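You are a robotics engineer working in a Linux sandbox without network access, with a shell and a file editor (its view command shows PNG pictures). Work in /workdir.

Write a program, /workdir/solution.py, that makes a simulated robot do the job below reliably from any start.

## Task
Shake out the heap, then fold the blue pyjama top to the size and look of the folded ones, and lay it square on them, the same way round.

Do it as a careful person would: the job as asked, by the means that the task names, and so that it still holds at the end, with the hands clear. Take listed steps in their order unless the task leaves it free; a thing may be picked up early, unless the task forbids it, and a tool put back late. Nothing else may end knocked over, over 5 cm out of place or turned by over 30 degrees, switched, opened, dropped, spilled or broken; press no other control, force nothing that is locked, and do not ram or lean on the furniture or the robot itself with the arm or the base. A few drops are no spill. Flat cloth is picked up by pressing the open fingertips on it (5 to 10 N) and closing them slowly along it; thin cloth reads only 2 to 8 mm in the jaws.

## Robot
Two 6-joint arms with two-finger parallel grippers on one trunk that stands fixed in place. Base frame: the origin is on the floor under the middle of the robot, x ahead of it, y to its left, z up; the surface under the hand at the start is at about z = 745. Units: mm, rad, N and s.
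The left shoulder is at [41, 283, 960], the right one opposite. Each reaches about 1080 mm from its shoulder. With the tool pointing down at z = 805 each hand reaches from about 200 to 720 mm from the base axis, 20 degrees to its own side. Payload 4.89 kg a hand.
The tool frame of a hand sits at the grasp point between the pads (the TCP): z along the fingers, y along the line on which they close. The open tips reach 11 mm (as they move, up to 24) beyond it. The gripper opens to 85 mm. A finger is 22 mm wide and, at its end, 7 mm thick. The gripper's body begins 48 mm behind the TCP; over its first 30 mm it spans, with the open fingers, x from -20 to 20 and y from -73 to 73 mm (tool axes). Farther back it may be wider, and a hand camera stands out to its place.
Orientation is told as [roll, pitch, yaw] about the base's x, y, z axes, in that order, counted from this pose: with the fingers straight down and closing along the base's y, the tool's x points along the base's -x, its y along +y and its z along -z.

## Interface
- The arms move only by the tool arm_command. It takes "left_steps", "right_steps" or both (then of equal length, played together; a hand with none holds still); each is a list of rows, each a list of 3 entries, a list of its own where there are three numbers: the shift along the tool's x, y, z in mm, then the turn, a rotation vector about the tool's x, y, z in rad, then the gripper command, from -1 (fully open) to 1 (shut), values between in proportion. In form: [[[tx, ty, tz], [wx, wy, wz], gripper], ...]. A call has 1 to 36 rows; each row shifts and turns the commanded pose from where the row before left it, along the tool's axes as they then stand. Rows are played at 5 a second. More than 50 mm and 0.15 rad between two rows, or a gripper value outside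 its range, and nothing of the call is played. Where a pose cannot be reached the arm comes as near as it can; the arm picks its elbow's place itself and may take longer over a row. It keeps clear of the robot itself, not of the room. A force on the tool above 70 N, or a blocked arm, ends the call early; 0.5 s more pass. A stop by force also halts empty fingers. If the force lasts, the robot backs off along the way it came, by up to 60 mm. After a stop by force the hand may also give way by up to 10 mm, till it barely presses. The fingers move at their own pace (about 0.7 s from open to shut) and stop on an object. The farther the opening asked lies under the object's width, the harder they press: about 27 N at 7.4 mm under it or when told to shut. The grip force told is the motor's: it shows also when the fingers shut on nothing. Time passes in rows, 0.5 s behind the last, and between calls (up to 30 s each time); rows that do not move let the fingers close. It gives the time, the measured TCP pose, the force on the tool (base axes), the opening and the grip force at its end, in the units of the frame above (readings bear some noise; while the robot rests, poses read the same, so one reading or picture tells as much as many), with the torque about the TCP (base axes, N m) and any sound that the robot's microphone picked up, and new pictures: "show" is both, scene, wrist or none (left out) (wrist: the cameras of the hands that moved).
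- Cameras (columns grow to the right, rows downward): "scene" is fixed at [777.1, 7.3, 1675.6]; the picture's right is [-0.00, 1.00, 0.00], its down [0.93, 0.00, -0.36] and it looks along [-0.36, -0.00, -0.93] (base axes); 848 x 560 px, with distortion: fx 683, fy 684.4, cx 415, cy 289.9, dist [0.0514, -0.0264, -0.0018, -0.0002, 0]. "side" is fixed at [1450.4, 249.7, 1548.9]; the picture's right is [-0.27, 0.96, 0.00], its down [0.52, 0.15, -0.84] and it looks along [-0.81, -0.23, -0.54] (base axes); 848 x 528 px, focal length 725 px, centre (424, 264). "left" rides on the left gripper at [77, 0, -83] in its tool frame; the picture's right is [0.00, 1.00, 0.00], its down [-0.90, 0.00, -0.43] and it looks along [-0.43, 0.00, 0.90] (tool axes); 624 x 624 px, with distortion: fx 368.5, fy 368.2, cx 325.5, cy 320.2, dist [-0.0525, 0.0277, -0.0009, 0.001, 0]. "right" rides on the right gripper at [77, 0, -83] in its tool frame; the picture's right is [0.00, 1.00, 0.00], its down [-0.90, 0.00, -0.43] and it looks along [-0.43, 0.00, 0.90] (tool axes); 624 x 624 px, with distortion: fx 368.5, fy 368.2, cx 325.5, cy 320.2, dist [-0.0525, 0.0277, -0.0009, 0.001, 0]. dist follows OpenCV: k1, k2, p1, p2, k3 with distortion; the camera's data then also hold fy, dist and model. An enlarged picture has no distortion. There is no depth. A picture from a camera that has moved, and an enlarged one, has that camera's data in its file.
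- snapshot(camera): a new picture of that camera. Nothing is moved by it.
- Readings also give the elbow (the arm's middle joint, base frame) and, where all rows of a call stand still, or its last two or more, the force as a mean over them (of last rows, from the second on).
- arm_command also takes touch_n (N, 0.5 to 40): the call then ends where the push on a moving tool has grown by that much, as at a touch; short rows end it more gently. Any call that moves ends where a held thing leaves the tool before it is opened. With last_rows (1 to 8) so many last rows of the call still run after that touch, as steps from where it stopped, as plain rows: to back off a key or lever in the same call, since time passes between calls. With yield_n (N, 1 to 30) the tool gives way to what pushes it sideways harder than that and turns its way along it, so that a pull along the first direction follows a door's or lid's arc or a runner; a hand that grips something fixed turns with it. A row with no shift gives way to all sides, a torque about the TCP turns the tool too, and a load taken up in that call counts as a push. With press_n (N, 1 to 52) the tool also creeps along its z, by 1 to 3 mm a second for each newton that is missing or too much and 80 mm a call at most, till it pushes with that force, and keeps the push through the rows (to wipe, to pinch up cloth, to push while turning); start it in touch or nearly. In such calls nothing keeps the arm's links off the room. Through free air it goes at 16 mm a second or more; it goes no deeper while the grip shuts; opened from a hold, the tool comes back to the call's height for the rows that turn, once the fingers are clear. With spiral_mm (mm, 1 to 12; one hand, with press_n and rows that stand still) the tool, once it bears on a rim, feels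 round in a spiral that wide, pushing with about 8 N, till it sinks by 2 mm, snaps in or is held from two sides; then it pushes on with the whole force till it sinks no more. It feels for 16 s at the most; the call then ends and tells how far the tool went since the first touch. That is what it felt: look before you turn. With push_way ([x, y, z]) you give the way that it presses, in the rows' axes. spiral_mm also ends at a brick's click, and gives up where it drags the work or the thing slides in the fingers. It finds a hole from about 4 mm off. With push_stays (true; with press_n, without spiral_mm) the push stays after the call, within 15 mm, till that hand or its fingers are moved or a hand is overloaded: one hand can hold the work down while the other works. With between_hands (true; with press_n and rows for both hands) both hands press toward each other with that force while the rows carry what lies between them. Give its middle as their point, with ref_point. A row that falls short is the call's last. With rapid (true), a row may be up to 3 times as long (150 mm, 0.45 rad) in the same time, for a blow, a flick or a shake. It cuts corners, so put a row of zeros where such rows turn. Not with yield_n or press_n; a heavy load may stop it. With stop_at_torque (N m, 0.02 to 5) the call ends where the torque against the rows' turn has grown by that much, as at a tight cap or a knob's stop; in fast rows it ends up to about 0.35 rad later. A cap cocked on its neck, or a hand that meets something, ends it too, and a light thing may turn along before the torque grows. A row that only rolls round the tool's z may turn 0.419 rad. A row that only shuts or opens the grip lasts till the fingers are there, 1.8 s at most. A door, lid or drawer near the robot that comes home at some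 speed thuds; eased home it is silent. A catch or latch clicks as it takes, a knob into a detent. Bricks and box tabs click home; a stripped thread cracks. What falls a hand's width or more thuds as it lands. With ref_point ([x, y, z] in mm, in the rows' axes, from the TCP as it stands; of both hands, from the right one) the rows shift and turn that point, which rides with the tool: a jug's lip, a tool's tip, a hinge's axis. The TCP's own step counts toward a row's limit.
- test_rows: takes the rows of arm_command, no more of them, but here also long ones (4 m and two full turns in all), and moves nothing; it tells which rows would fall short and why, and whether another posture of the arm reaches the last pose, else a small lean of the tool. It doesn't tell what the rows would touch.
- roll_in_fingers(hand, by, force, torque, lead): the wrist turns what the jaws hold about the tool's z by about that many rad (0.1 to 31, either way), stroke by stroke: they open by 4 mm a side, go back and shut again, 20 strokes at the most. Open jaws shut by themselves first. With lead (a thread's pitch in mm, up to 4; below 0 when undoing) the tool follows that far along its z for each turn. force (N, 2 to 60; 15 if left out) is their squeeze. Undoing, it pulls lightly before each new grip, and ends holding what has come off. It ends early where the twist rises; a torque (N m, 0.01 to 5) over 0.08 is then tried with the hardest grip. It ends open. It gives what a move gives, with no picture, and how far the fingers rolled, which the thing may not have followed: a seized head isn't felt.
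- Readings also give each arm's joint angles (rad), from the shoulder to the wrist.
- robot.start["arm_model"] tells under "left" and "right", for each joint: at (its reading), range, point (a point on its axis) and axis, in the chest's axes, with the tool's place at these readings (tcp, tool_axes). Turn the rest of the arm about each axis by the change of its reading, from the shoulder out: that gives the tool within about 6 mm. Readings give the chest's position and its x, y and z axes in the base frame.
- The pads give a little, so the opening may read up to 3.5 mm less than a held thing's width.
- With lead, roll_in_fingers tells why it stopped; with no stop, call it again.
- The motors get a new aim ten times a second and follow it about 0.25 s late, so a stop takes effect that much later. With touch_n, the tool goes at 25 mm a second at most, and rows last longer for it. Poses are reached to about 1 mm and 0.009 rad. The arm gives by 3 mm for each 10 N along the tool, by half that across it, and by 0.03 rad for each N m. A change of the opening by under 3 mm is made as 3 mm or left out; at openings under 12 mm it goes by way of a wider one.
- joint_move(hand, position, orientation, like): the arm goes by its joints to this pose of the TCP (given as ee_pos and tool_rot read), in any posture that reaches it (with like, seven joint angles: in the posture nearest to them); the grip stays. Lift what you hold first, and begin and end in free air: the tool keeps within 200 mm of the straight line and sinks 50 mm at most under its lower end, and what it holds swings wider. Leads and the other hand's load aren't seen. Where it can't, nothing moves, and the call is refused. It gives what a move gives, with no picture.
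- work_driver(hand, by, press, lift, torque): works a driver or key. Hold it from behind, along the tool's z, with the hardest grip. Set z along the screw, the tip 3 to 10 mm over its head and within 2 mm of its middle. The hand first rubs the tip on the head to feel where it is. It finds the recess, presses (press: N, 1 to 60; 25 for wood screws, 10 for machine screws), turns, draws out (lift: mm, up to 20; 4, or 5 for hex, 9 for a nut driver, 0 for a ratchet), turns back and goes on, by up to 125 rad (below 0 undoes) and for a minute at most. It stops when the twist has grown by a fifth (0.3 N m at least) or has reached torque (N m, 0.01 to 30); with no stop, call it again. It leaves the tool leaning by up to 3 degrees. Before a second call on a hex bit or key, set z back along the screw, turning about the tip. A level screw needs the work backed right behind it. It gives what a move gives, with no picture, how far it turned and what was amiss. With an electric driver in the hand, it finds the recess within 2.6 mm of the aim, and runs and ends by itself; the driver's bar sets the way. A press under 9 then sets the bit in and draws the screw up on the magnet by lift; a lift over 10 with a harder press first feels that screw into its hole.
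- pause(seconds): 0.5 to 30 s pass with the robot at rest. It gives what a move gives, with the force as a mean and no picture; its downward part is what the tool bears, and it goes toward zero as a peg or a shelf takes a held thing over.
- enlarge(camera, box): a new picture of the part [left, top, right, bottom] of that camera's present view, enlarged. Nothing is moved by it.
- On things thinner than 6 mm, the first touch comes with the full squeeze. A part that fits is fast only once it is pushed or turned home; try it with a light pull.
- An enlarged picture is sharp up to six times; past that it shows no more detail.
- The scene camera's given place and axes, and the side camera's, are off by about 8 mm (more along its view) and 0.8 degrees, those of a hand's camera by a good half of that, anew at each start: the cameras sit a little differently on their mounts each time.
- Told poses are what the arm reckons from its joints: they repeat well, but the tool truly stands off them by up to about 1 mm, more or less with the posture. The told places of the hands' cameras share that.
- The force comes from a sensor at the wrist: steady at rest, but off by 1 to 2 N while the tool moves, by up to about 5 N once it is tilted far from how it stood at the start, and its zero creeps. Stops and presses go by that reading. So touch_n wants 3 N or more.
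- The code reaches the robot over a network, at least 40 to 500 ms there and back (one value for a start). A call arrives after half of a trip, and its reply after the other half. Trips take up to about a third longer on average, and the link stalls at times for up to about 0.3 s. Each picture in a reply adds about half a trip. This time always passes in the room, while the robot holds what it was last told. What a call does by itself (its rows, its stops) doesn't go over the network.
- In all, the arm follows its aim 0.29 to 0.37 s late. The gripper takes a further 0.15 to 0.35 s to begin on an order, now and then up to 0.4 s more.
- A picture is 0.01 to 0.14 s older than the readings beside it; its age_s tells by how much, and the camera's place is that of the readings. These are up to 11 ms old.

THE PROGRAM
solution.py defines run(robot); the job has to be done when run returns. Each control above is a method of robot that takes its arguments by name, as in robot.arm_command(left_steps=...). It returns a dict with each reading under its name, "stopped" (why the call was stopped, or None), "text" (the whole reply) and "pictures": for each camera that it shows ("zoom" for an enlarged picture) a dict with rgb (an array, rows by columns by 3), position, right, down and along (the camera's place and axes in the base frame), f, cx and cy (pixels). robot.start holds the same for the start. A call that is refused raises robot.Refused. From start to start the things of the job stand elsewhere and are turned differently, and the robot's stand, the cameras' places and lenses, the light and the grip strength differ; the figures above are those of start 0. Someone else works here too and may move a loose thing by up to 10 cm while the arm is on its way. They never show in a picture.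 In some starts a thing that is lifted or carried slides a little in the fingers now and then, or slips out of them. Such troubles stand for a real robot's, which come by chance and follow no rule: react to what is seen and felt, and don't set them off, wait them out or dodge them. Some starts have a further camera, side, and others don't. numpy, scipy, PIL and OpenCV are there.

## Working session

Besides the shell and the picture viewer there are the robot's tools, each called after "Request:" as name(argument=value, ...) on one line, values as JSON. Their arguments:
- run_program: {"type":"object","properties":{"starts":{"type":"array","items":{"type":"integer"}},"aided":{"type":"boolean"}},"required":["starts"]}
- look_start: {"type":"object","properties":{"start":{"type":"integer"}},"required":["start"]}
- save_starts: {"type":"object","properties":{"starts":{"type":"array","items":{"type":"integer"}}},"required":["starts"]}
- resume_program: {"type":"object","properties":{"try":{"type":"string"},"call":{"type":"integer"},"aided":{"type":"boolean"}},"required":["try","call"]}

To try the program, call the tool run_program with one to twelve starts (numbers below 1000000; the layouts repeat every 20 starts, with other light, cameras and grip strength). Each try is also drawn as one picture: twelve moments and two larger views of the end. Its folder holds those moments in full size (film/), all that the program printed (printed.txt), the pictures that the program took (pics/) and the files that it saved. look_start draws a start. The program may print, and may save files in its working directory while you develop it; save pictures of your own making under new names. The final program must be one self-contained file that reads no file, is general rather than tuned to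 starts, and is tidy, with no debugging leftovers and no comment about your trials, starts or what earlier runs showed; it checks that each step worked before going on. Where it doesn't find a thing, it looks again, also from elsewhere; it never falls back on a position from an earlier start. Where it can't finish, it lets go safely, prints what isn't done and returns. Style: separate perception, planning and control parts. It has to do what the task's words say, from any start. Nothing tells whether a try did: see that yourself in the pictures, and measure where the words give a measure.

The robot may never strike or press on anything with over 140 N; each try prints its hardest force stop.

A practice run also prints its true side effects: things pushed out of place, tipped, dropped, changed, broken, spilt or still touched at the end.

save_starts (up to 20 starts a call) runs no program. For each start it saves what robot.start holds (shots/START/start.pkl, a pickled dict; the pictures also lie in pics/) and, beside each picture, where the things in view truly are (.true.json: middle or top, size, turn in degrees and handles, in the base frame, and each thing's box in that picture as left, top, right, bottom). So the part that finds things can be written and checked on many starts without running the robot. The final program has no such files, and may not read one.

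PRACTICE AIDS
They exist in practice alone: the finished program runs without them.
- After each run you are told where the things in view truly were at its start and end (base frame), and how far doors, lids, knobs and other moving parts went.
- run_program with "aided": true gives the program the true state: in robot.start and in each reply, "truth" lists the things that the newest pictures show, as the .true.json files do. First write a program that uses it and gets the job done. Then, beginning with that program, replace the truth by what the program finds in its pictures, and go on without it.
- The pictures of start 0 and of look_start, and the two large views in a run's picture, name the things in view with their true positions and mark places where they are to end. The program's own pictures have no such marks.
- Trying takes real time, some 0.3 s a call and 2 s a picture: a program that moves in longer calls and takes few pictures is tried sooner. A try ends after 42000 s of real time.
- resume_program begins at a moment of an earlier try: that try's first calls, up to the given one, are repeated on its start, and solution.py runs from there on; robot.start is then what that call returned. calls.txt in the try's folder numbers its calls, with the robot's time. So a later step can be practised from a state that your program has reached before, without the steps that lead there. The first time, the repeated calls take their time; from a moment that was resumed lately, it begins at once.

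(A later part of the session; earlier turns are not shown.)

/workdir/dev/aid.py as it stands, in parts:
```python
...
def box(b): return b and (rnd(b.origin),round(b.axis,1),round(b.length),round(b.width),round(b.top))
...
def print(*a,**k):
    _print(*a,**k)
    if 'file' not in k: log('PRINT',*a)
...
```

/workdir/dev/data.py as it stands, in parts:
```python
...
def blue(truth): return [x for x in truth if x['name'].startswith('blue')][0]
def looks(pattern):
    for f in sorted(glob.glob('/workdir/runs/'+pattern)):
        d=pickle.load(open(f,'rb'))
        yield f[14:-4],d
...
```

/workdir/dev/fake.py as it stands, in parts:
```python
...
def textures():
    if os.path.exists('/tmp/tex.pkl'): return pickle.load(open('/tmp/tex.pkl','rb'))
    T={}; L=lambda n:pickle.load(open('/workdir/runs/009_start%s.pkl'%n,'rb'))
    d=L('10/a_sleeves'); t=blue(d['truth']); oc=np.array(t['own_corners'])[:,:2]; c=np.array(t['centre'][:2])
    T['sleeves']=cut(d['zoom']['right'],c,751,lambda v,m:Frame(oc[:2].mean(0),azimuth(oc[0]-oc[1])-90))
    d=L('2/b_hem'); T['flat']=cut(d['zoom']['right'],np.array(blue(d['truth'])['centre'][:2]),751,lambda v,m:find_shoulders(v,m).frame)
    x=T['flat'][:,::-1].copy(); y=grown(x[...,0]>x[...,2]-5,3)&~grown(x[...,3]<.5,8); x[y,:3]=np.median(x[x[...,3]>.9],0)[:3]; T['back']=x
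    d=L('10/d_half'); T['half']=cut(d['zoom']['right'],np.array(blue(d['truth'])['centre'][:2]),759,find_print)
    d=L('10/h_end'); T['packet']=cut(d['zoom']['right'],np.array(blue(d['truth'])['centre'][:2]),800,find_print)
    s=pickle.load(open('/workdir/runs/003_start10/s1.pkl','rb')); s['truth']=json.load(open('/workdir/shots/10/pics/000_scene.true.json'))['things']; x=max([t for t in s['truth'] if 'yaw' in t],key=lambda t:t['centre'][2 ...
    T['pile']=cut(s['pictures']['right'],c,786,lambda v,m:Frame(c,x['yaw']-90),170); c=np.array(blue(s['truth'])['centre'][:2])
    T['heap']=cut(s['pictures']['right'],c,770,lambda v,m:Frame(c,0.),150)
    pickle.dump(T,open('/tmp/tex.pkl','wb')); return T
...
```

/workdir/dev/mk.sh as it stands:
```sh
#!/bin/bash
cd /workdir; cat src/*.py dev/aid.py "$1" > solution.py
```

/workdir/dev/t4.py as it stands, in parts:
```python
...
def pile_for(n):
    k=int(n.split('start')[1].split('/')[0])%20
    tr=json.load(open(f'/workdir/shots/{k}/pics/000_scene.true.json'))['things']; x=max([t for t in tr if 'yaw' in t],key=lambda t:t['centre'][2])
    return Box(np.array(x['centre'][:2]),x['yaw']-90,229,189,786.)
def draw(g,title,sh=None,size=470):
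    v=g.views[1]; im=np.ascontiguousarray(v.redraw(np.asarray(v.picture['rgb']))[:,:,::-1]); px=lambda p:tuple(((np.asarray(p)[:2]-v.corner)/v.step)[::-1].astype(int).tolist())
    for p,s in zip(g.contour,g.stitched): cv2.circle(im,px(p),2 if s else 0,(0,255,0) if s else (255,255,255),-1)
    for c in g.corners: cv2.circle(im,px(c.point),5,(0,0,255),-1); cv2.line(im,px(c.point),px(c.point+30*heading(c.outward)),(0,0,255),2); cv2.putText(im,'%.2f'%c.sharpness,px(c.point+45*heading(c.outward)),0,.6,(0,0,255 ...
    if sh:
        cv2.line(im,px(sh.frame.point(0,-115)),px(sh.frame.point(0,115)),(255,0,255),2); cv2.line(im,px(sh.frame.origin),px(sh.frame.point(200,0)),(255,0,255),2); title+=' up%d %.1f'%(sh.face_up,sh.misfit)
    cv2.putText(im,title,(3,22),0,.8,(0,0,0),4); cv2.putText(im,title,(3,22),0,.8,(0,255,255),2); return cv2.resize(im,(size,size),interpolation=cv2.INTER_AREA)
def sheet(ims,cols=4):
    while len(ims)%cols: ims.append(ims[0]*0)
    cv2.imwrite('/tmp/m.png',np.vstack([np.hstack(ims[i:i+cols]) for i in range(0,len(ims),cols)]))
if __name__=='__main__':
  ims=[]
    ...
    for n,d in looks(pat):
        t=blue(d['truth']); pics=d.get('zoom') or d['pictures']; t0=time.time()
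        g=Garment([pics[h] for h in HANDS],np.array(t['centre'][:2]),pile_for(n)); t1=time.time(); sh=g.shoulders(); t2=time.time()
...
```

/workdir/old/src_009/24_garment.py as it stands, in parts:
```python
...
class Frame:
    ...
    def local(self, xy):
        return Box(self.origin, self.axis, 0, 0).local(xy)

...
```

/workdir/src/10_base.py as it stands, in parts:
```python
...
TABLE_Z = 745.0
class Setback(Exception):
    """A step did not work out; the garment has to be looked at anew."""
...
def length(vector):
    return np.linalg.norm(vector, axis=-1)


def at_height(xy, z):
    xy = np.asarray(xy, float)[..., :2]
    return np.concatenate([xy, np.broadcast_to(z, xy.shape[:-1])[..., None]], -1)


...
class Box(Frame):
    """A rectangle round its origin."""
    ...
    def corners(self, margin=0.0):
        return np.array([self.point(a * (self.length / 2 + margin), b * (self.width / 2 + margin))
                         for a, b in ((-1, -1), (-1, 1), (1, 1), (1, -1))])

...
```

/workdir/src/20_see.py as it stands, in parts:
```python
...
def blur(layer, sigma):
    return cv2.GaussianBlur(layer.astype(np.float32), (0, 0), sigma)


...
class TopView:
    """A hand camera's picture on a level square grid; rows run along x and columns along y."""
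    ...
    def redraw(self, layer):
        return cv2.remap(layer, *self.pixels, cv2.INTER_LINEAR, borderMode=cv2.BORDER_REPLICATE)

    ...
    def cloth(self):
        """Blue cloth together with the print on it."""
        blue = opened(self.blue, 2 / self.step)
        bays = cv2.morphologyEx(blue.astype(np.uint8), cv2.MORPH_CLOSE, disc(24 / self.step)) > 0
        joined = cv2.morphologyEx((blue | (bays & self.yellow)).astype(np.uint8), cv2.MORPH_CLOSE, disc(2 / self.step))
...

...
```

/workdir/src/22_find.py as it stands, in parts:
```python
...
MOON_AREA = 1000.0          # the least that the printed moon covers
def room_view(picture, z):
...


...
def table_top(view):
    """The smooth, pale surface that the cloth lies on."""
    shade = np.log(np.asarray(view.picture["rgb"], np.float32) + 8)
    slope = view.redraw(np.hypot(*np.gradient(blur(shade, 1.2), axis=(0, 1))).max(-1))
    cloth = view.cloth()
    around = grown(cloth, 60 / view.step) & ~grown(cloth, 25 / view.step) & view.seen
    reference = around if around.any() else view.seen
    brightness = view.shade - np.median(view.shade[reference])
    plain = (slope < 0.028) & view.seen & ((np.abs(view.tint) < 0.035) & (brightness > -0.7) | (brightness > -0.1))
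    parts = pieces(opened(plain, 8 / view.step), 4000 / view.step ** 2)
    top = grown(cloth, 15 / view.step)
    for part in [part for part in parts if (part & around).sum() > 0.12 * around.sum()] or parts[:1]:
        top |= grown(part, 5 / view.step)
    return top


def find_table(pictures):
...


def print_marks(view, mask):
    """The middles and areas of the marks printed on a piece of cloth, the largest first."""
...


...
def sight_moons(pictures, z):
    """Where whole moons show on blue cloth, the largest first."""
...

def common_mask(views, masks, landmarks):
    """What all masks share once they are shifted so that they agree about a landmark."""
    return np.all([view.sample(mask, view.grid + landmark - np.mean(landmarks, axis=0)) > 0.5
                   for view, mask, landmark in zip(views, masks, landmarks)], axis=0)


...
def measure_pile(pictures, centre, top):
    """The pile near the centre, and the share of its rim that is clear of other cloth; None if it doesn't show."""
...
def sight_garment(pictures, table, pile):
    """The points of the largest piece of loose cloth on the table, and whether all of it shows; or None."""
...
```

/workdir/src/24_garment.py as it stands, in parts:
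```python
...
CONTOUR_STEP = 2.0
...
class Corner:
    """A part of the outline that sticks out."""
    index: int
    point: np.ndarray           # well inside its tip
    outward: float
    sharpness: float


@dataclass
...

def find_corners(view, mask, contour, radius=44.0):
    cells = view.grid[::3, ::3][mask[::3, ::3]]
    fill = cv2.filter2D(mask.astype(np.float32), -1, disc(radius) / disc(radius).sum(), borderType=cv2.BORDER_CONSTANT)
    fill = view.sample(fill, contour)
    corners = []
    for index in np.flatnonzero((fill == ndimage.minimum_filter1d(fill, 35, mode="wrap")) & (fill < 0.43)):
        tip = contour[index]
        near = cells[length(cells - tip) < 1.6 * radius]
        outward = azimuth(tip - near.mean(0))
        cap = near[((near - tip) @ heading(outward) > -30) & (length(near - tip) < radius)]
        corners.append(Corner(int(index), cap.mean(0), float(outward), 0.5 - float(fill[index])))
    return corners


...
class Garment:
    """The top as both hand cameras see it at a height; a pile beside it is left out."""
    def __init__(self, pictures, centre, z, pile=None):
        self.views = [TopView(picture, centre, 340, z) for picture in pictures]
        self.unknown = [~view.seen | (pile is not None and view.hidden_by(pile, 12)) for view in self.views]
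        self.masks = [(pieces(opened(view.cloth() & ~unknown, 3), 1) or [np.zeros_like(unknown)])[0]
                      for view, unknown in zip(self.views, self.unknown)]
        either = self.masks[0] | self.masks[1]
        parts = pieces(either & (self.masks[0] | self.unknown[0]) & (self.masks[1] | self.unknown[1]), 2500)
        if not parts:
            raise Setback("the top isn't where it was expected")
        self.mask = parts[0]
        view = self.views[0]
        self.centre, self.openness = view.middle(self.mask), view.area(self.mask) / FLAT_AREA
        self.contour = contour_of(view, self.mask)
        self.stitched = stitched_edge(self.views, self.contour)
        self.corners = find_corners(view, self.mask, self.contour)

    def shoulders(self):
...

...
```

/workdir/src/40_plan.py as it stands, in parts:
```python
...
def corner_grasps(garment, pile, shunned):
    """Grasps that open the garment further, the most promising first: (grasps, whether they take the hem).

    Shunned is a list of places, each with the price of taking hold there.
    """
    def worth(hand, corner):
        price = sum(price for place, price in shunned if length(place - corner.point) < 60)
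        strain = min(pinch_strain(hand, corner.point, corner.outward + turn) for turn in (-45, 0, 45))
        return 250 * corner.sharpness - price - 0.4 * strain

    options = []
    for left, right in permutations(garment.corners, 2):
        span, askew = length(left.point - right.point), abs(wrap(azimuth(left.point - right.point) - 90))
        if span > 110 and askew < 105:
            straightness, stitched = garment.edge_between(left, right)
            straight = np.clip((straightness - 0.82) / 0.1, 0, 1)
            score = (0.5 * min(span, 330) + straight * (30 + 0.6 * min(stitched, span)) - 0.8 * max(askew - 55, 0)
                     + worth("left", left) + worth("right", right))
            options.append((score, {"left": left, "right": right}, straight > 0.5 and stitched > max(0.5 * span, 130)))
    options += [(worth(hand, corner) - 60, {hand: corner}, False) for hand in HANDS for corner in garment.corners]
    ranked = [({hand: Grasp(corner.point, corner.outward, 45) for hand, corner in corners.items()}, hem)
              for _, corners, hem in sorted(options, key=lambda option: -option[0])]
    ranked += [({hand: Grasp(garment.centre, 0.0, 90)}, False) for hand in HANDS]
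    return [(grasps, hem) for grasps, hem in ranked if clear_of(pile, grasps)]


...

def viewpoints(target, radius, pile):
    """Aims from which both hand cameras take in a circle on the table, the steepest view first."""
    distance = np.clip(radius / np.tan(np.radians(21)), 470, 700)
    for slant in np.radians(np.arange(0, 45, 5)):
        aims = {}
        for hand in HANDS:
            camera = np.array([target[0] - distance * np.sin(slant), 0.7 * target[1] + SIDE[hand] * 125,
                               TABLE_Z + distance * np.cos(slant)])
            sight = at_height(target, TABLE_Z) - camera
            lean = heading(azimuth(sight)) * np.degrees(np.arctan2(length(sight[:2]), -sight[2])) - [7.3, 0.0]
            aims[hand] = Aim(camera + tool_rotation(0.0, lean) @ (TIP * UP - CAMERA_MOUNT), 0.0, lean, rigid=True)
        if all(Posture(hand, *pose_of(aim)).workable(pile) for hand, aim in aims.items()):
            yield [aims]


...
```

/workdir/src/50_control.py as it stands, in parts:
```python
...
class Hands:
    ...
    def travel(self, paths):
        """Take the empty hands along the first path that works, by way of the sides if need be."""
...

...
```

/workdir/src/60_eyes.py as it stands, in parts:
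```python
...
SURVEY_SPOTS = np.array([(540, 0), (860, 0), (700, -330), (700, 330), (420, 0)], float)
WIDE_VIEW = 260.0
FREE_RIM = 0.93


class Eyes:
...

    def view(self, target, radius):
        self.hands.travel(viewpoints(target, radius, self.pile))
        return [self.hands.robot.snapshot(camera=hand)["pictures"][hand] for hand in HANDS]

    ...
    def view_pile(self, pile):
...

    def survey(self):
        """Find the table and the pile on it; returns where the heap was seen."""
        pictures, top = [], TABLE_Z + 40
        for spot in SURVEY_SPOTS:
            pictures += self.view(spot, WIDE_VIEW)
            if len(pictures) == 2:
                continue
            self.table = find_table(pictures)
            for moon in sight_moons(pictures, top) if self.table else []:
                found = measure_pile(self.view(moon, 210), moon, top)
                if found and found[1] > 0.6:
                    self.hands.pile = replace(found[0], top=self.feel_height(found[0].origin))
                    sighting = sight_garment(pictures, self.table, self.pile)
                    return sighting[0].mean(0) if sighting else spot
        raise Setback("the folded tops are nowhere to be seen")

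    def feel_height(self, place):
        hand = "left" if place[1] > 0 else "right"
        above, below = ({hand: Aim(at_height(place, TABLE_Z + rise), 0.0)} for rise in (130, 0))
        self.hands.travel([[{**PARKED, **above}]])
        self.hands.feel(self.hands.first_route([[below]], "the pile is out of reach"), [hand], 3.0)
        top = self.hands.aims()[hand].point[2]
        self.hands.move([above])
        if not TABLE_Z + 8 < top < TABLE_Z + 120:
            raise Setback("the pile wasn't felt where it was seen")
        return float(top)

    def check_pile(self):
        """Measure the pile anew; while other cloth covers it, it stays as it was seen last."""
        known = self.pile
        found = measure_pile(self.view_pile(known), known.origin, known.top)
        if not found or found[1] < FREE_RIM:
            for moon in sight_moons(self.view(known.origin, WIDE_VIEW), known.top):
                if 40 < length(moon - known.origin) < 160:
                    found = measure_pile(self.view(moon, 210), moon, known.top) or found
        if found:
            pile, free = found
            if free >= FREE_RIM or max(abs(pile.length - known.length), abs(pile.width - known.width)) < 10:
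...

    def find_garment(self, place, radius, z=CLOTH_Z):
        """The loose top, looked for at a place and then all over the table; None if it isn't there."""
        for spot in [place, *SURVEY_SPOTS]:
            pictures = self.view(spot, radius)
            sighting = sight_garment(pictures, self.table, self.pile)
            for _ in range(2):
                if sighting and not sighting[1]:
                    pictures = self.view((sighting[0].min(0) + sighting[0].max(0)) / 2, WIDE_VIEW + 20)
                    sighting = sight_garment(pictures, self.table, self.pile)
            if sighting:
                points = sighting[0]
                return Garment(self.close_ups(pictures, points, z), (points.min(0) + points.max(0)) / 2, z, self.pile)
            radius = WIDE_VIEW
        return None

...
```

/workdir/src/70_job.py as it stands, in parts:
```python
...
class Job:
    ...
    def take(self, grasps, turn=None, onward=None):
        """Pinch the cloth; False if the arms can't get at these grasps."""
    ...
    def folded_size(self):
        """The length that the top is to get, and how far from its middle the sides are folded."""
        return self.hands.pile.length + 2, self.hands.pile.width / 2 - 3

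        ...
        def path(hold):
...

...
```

```bash
cd /workdir; cat > dev/t6.py <<'E'
import sys; sys.path.insert(0,'dev')
from t4 import *
def garment_of(d,half=False):
    P=Box(**d['pile']); return Garment(d['zoom'],d['centre'],d['z'],P if d['z']<790 else None),P
def px_of(v): return lambda p:tuple(((np.asarray(p)[:2]-v.corner)/v.step)[::-1].astype(int).tolist())
if __name__=='__main__':
  ims=[]
  for n,d in looks(sys.argv[1]):
    g,P=garment_of(d); im=draw(g,n[4:],g.shoulders(),680); px=px_of(g.views[1]); t=blue(d['truth'])
    for i,c in enumerate(t['own_corners']): cv2.putText(im,'HHSS'[i],tuple(np.add(px(c),(-6,6)).tolist()),0,.6,(0,255,255),2)
    opts=corner_grasps(g,P,[])
    for o,col in zip(opts[:2],((0,255,0),(255,128,0))):
        p=[px(x.point) for x in o[0].values()]; cv2.line(im,p[0],p[-1],col,2)
    r=int(sys.argv[2]) if len(sys.argv)>2 else 340; im=im[340-r:340+r,340-r:340+r].copy(); cv2.putText(im,n[4:],(3,22),0,.7,(0,0,0),2)
    ims.append(cv2.resize(im,(380,380),interpolation=cv2.INTER_AREA))
  sheet(ims,4)
E
python3 dev/t6.py '010_*/03_look.pkl' 190; cp /tmp/m.png /tmp/m1.png
cat > dev/t3.py <<'E'
import sys; sys.path.insert(0,'dev')
from t4 import *
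ims=[]
for n,d in looks(sys.argv[1]):
    pics=d['pictures'][:4]; t0=time.time(); box=find_table(pics); dt=time.time()-t0
    views=[room_view(p,TABLE_Z) for p in pics]
    votes=sum(np.where(table_top(v),1.,-1.)*v.seen for v in views)
    im=np.where(views[2].seen[...,None],views[2].redraw(pics[2]['rgb']),views[0].redraw(pics[0]['rgb'])*views[0].seen[...,None])[:,:,::-1].copy(); im[votes>0,1]=im[votes>0,1]*.7+70
    c=box.corners(); cv2.polylines(im,[((c-views[0].corner)/2.5)[:,::-1].astype('i4')],True,(0,0,255),2); cv2.putText(im,n[4:11],(3,22),0,.7,(0,255,255),2); ims.append(cv2.resize(im,(380,380),interpolation=cv2.INTER_AREA))
    u=(c[:,0]-c[:,1])/2**.5; v=c.sum(1)/2**.5
    print(n,round(dt,2),box.axis,u.min().round(),u.max().round(),v.min().round(),v.max().round())
sheet(ims,4)
E
python3 dev/t3.py '010_*/01_survey.pkl'
```

```text
010_start1/01_survey 0.92 45.0 214.0 1312.0 216.0 1014.0
010_start10/01_survey 0.88 45.0 220.0 1312.0 126.0 918.0
010_start11/01_survey 0.85 45.0 214.0 1312.0 168.0 978.0
010_start20/01_survey 0.84 45.0 202.0 1312.0 216.0 1020.0
010_start22/01_survey 0.83 45.0 220.0 1312.0 216.0 1008.0
010_start3/01_survey 0.53 45.0 208.0 1312.0 210.0 1308.0
010_start4/01_survey 0.72 45.0 208.0 1312.0 168.0 1308.0
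010_start5/01_survey 0.75 45.0 268.0 1312.0 216.0 1014.0
010_start6/01_survey 0.79 45.0 208.0 1312.0 216.0 1002.0
010_start7/01_survey 0.78 45.0 202.0 1312.0 222.0 1020.0
010_start8/01_survey 0.79 45.0 256.0 1312.0 168.0 960.0
010_start9/01_survey 0.79 45.0 208.0 1312.0 216.0 1020.0
```

View /tmp/m1.png

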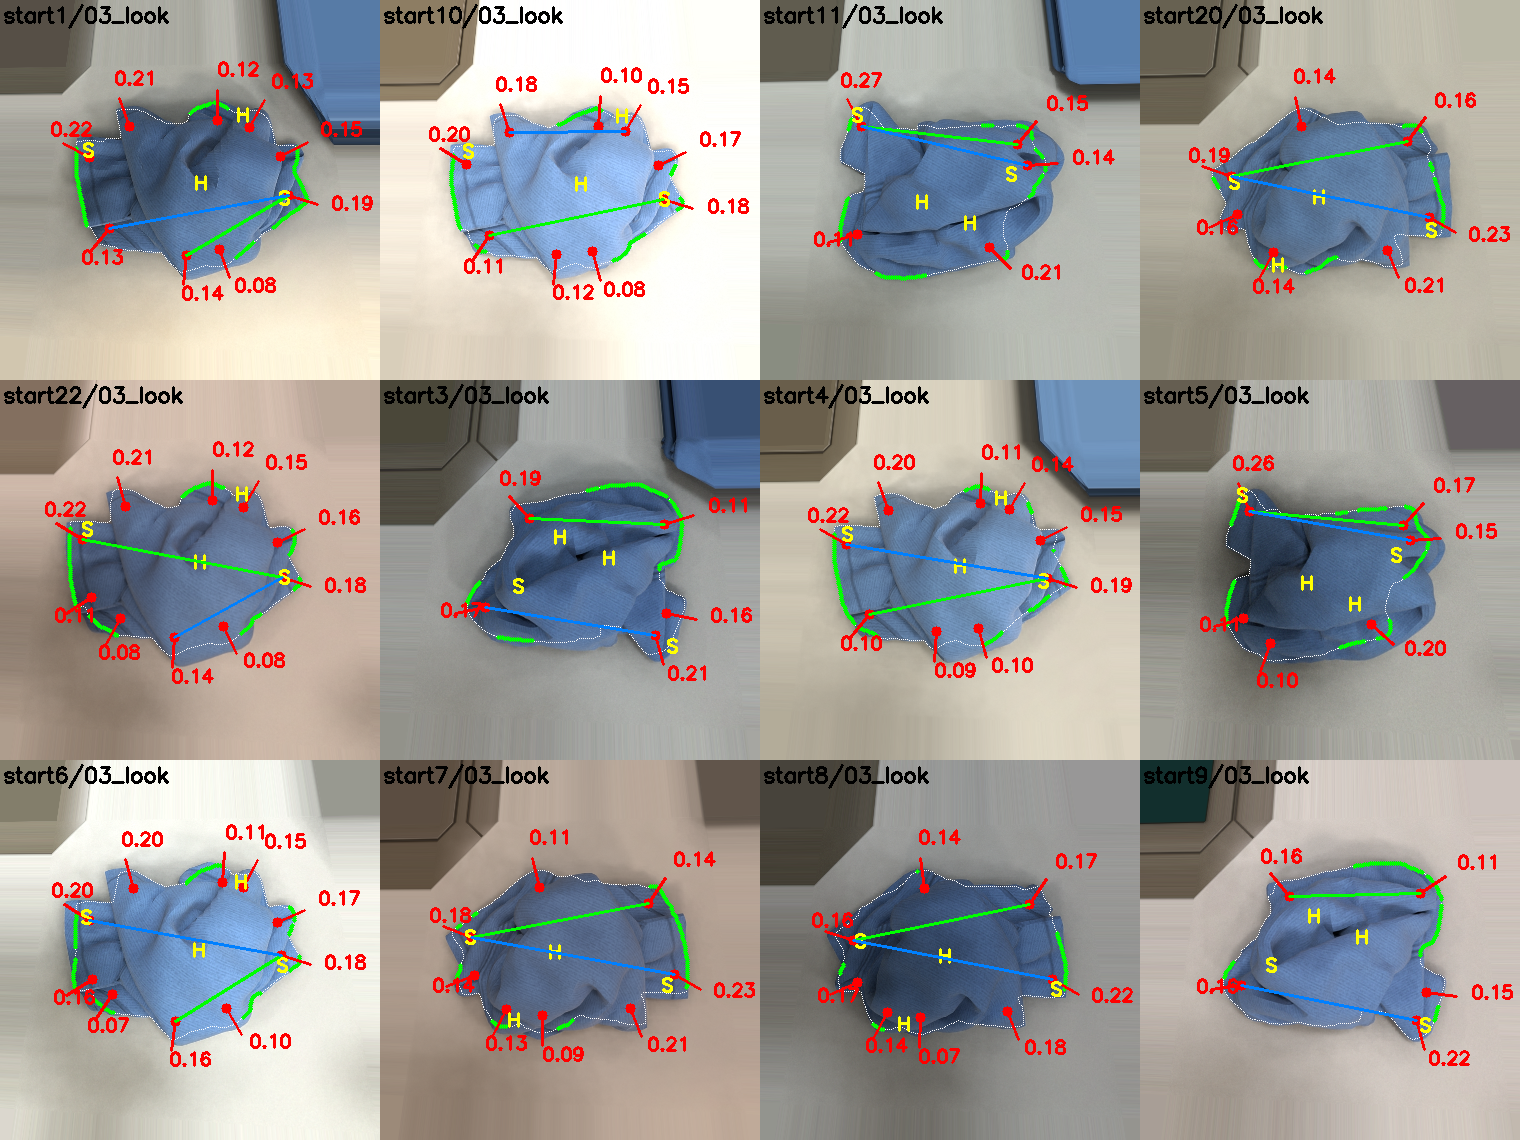

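View /tmp/m.png

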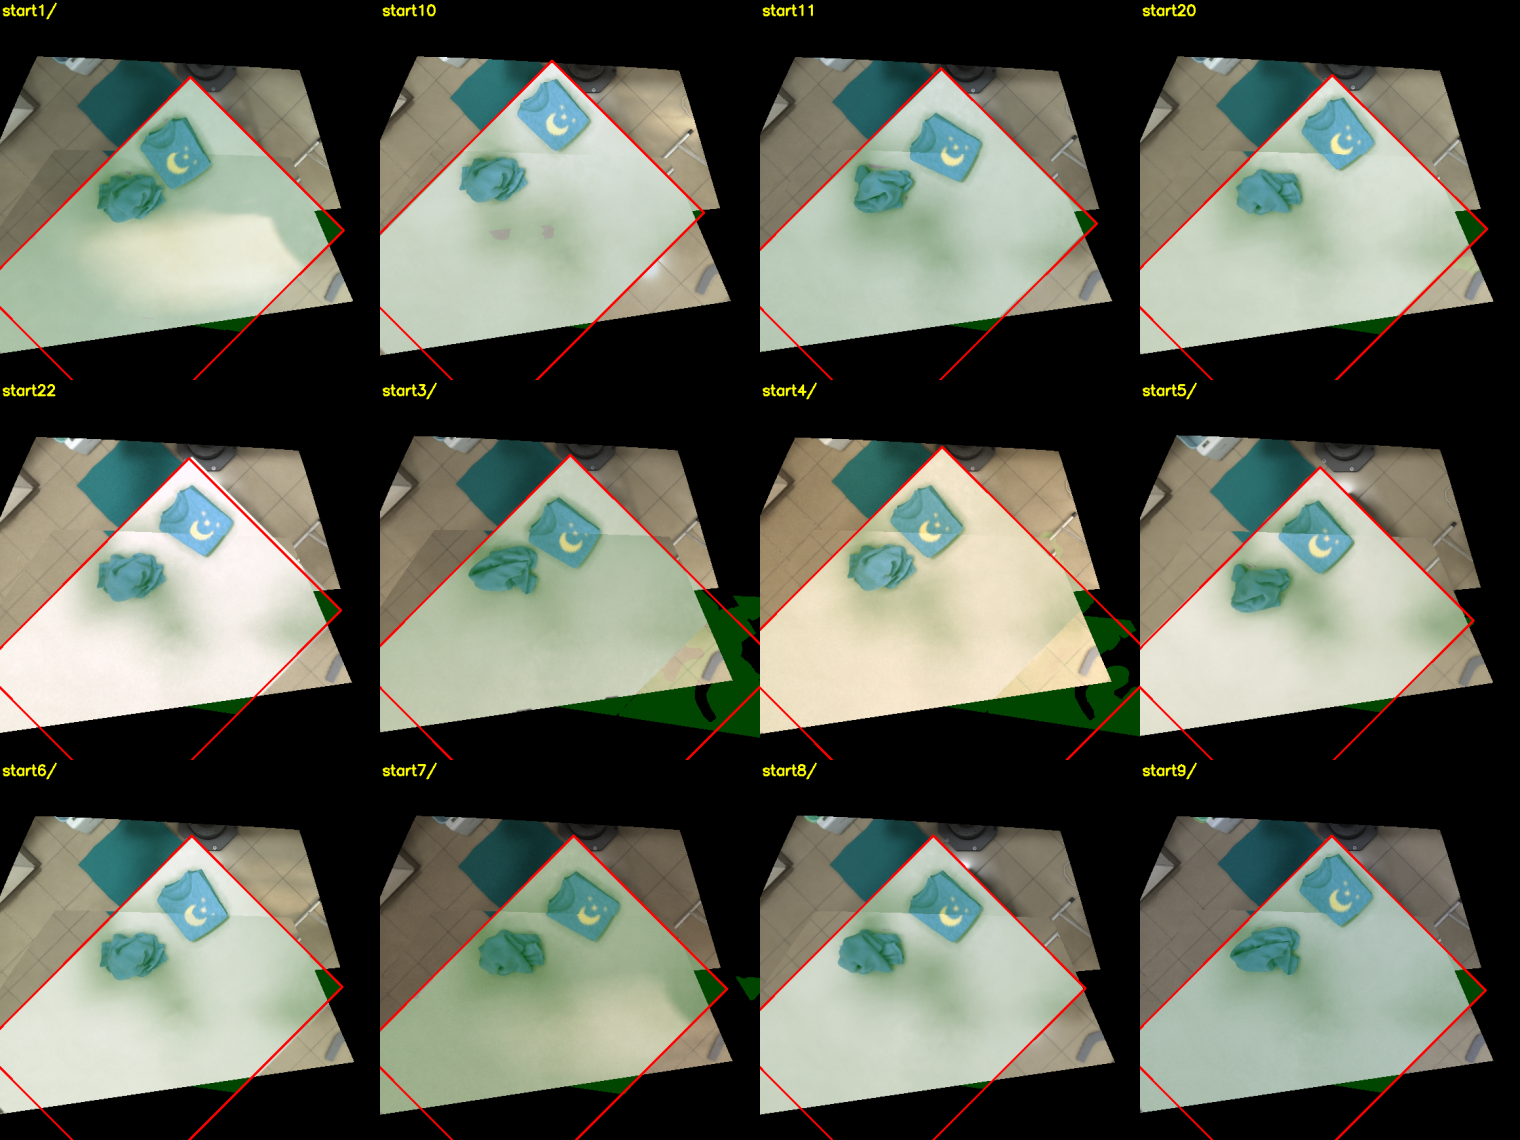

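```bash
cd /workdir; python3 - <<'E'
s=open('src/22_find.py').read()
s=s.replace('''    slope = view.redraw(np.hypot(*np.gradient(blur(shade, 1.2), axis=(0, 1))).max(-1))
''','''    slope = view.redraw(np.maximum(np.hypot(*np.gradient(blur(shade, 1.2), axis=(0, 1))).max(-1),
                                   3.5 * np.hypot(*np.gradient(blur(shade[..., 0] - shade[..., 2], 2.0)))))
''')
s=s.replace('''def common_mask''','''def moon_height(pictures, place, z):
    """How high the moon near a place lies, by pictures that one camera took from two sides; None if it doesn't show."""
    across, cameras = [], []
    for picture in pictures:
        view = TopView(picture, place, 110, z)
        marks = print_marks(view, np.ones_like(view.seen) & (length(view.grid - place) < 100) & view.cloth())
        if not marks or marks[0][1] < MOON_AREA:
            return None
        ray = at_height(marks[0][0], z) - picture["position"]
        across.append(np.eye(3) - np.outer(ray, ray) / (ray @ ray))
        cameras.append(across[-1] @ picture["position"])
    return float(np.linalg.solve(sum(across), sum(cameras))[2])


def common_mask''').replace("np.ones_like(view.seen) & (length(view.grid - place) < 100) & view.cloth()","view.cloth()").replace("view = TopView(picture, place, 110, z)","view = TopView(picture, place, 150, z)")
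open('src/22_find.py','w').write(s)
s=open('src/24_garment.py').read()
s=s.replace('''    sharpness: float
''','''    sharpness: float
    stitched: float             # the length of stitched edge beside it
''')
s=s.replace("def find_corners(view, mask, contour, radius=44.0):","def find_corners(view, mask, contour, stitched, radius=44.0):")
s=s.replace('''        corners.append(Corner(int(index), cap.mean(0), float(outward), 0.5 - float(fill[index])))''','''        beside = CONTOUR_STEP * stitched.take(index + np.arange(-20, 21), mode="wrap").sum()
        corners.append(Corner(int(index), cap.mean(0), float(outward), 0.5 - float(fill[index]), float(beside)))''')
s=s.replace("find_corners(view, self.mask, self.contour)","find_corners(view, self.mask, self.contour, self.stitched)")
open('src/24_garment.py','w').write(s)
s=open('src/40_plan.py').read()
s=s.replace("return 250 * corner.sharpness - price","return 300 * corner.sharpness + 0.3 * min(corner.stitched, 30) - price")
s=s.replace("straight = np.clip((straightness - 0.82) / 0.1, 0, 1)","straight = np.clip((straightness - 0.82) / 0.1, 0, 1) * np.clip((span - 190) / 50, 0, 1)")
s=s.replace('''def viewpoints(target, radius, pile):''','''def viewpoints(target, radius, pile, least_slant=0):''').replace("np.arange(0, 45, 5)","np.arange(least_slant, 45, 5)")
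open('src/40_plan.py','w').write(s)
s=open('src/60_eyes.py').read()
s=s.replace('''    def view(self, target, radius):
        self.hands.travel(viewpoints(target, radius, self.pile))''','''    def view(self, target, radius, slant=0):
        self.hands.travel(viewpoints(target, radius, self.pile, slant))''')
a=s.index('    def survey'); b=s.index('    def find_garment')
s=s[:a]+'''    def survey(self):
        """Find the table and the pile on it; returns where the heap was seen."""
        pictures = self.view(SURVEY_SPOTS[0], WIDE_VIEW)
        for spot in SURVEY_SPOTS[1:]:
            pictures += self.view(spot, WIDE_VIEW)
            self.table = find_table(pictures)
            for moon in sight_moons(pictures, STACK_Z) if self.table else []:
                self.hands.pile = self.pile_under(moon)
                if self.pile:
                    sighting = sight_garment(pictures, self.table, self.pile)
                    return sighting[0].mean(0) if sighting else spot
        raise Setback("the folded tops are nowhere to be seen")

    def pile_under(self, moon):
        """The pile that bears this moon, with its height, or None."""
        slanted, steep = (self.view(moon, 190, slant) for slant in (22, -10))
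        heights = [moon_height(pair, moon, STACK_Z) for pair in zip(slanted, steep)]
        if None in heights or abs(heights[0] - heights[1]) > 15:
            return None
        found = measure_pile(steep, moon, float(np.mean(heights)))
        return found[0] if found and found[1] > 0.6 else None

    def check_pile(self):
        """Measure the pile anew; while other cloth covers it, it stays as it was seen last."""
        known = self.pile
        found = measure_pile(self.view_pile(known), known.origin, known.top)
        if not found or found[1] < FREE_RIM:
            for moon in sight_moons(self.view(known.origin, WIDE_VIEW), known.top):
                if length(moon - known.origin) < 170:
                    again = measure_pile(self.view(moon, 210), moon, known.top)
                    found = again if again and (not found or again[1] > found[1]) else found
        if found:
            pile, free = found
            if free >= FREE_RIM or max(abs(pile.length - known.length), abs(pile.width - known.width)) < 10:
                self.hands.pile = pile

'''+s[b:]
s=s.replace("FREE_RIM = 0.93\n","STACK_Z = TABLE_Z + 40       # a first guess at the pile's height\nFREE_RIM = 0.93\n")
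open('src/60_eyes.py','w').write(s)
E
python3 dev/t3.py '010_*/01_survey.pkl'; python3 dev/t6.py '010_*/03_look.pkl' 190
cat > /tmp/x.py <<'E'
import sys; sys.path.insert(0,'/workdir/dev')
from t4 import *
for n,d in looks('010_*/01_survey.pkl'):
    p=d['pictures']; m=sight_moons(p[:4],785.); P=pile_for(n)
    z=pickle.load(open('/workdir/runs/'+n[:-9]+'02_pile.pkl','rb')); r=measure_pile(z['zoom'],P.origin,786.)
    print(n,len(m),[moon_height((p[i],p[4+i]),m[0],785.) for i in (0,1)],P.local(r[0].origin).round(1),round(r[0].axis-P.axis,1),r[0].length,r[0].width,round(r[1],2))
E
python3 /tmp/x.py
```

```text
010_start1/01_survey 0.8 45.0 214.0 1312.0 222.0 1008.0
010_start10/01_survey 0.77 45.0 220.0 1312.0 132.0 912.0
010_start11/01_survey 0.77 45.0 214.0 1312.0 174.0 972.0
010_start20/01_survey 0.77 45.0 202.0 1312.0 216.0 1014.0
010_start22/01_survey 0.76 45.0 220.0 1312.0 216.0 1002.0
010_start3/01_survey 0.78 45.0 220.0 1312.0 210.0 996.0
010_start4/01_survey 0.78 45.0 214.0 1312.0 168.0 966.0
010_start5/01_survey 0.77 45.0 268.0 1312.0 216.0 1008.0
010_start6/01_survey 0.79 45.0 214.0 1312.0 222.0 996.0
010_start7/01_survey 0.78 45.0 208.0 1312.0 222.0 1014.0
010_start8/01_survey 0.55 45.0 262.0 1312.0 168.0 954.0
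010_start9/01_survey 0.58 45.0 208.0 1312.0 216.0 1014.0
010_start1/01_survey 1 [778.9832835721224, 777.5262954392555] [ 0.6 -1. ] -0.1 212.0 175.5 1.0
010_start10/01_survey 1 [805.560089032332, 786.7620208778892] [ 5.4 -6.4] -0.2 208.5 174.5 1.0
010_start11/01_survey 1 [777.2946417076914, 784.2854493924012] [ 4.9 -3.6] -0.1 210.5 179.0 1.0
010_start20/01_survey 1 [776.2290112541529, 784.5165318785264] [-0.5  1.5] 0.6 216.0 179.0 1.0
010_start22/01_survey 1 [779.050414872959, 776.8673449984107] [-1.5 -4.8] 0.1 214.0 177.5 1.0
010_start3/01_survey 1 [774.778682215904, 781.9918684630227] [-5.   1.3] 1.6 211.5 176.5 1.0
010_start4/01_survey 1 [774.9249684287788, 786.1904177289952] [2.2 0.9] 1.9 212.5 177.5 1.0
010_start5/01_survey 1 [780.905584030745, 773.7065232348428] [ 2.  -5.1] -0.7 212.0 175.5 1.0
010_start6/01_survey 1 [772.7010606097741, 774.0017547963827] [-4.   1.7] 0.5 213.0 177.5 1.0
010_start7/01_survey 1 [781.4273481015064, 778.1336309376031] [6.6 3. ] 1.8 215.5 180.0 1.0
010_start8/01_survey 1 [773.1527737230863, 776.3855404500813] [-0.8 -0.6] -0.2 211.5 177.5 1.0
010_start9/01_survey 1 [775.1565982026251, 787.2208764379124] [0.2 2.2] 0.4 215.0 179.5 1.0
```

```bash
cd /workdir; sed -i 's|return self.hands.pile.length + 2, self.hands.pile.width / 2 - 3|return self.hands.pile.length + 9, self.hands.pile.width / 2 - 1|' src/70_job.py
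echo > dev/none.py; bash dev/mk.sh dev/none.py; rm -rf /tmp/f_start*; (python3 dev/fake.py /workdir/solution.py 0 16 10 > /tmp/a.txt 2>&1 &  python3 dev/fake.py /workdir/solution.py 20 36 30 > /tmp/b.txt 2>&1; wait); cat /tmp/a.txt /tmp/b.txt | cut -c1-400 | head -60
```

```text
Traceback (most recent call last):
  File "/workdir/dev/fake.py", line 83, in <module>
    r=Fake(k); g['run'](r); print('== end',k,r.st['time_s'],r.n,'cpu',round(time.process_time()-t-r.cpu,1),flush=True)
               ~~~~~~~~^^^
  File "/workdir/solution.py", line 1515, in run
    try: _run(Spy(robot))
         ~~~~^^^^^^^^^^^^
  File "/workdir/solution.py", line 1457, in run
    job.work()
    ~~~~~~~~^^
  File "/workdir/solution.py", line 1294, in work
    self.advance()
    ~~~~~~~~~~~~^^
  File "/workdir/solution.py", line 1304, in advance
    self.place = self.eyes.survey()
                 ~~~~~~~~~~~~~~~~^^
  File "/workdir/solution.py", line 1471, in g
    r=f(s,*a,**k)
  File "/workdir/solution.py", line 1194, in survey
    self.hands.pile = self.pile_under(moon)
                      ~~~~~~~~~~~~~~~^^^^^^
  File "/workdir/solution.py", line 1202, in pile_under
    slanted, steep = (self.view(moon, 190, slant) for slant in (22, -10))
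    ^^^^^^^^^^^^^^
  File "/workdir/solution.py", line 1202, in <genexpr>
    slanted, steep = (self.view(moon, 190, slant) for slant in (22, -10))
                      ~~~~~~~~~^^^^^^^^^^^^^^^^^^
  File "/workdir/solution.py", line 1472, in g
    if after: after(s,r,*a,**k)
              ~~~~~^^^^^^^^^^^^
TypeError: _view() takes 4 positional arguments but 5 were given
Traceback (most recent call last):
  File "/workdir/dev/fake.py", line 83, in <module>
    r=Fake(k); g['run'](r); print('== end',k,r.st['time_s'],r.n,'cpu',round(time.process_time()-t-r.cpu,1),flush=True)
               ~~~~~~~~^^^
  File "/workdir/solution.py", line 1515, in run
    try: _run(Spy(robot))
         ~~~~^^^^^^^^^^^^
  File "/workdir/solution.py", line 1457, in run
    job.work()
    ~~~~~~~~^^
  File "/workdir/solution.py", line 1294, in work
    self.advance()
    ~~~~~~~~~~~~^^
  File "/workdir/solution.py", line 1304, in advance
    self.place = self.eyes.survey()
                 ~~~~~~~~~~~~~~~~^^
  File "/workdir/solution.py", line 1471, in g
    r=f(s,*a,**k)
  File "/workdir/solution.py", line 1194, in survey
    self.hands.pile = self.pile_under(moon)
                      ~~~~~~~~~~~~~~~^^^^^^
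  File "/workdir/solution.py", line 1202, in pile_under
    slanted, steep = (self.view(moon, 190, slant) for slant in (22, -10))
    ^^^^^^^^^^^^^^
  File "/workdir/solution.py", line 1202, in <genexpr>
    slanted, steep = (self.view(moon, 190, slant) for slant in (22, -10))
                      ~~~~~~~~~^^^^^^^^^^^^^^^^^^
  File "/workdir/solution.py", line 1472, in g
    if after: after(s,r,*a,**k)
```

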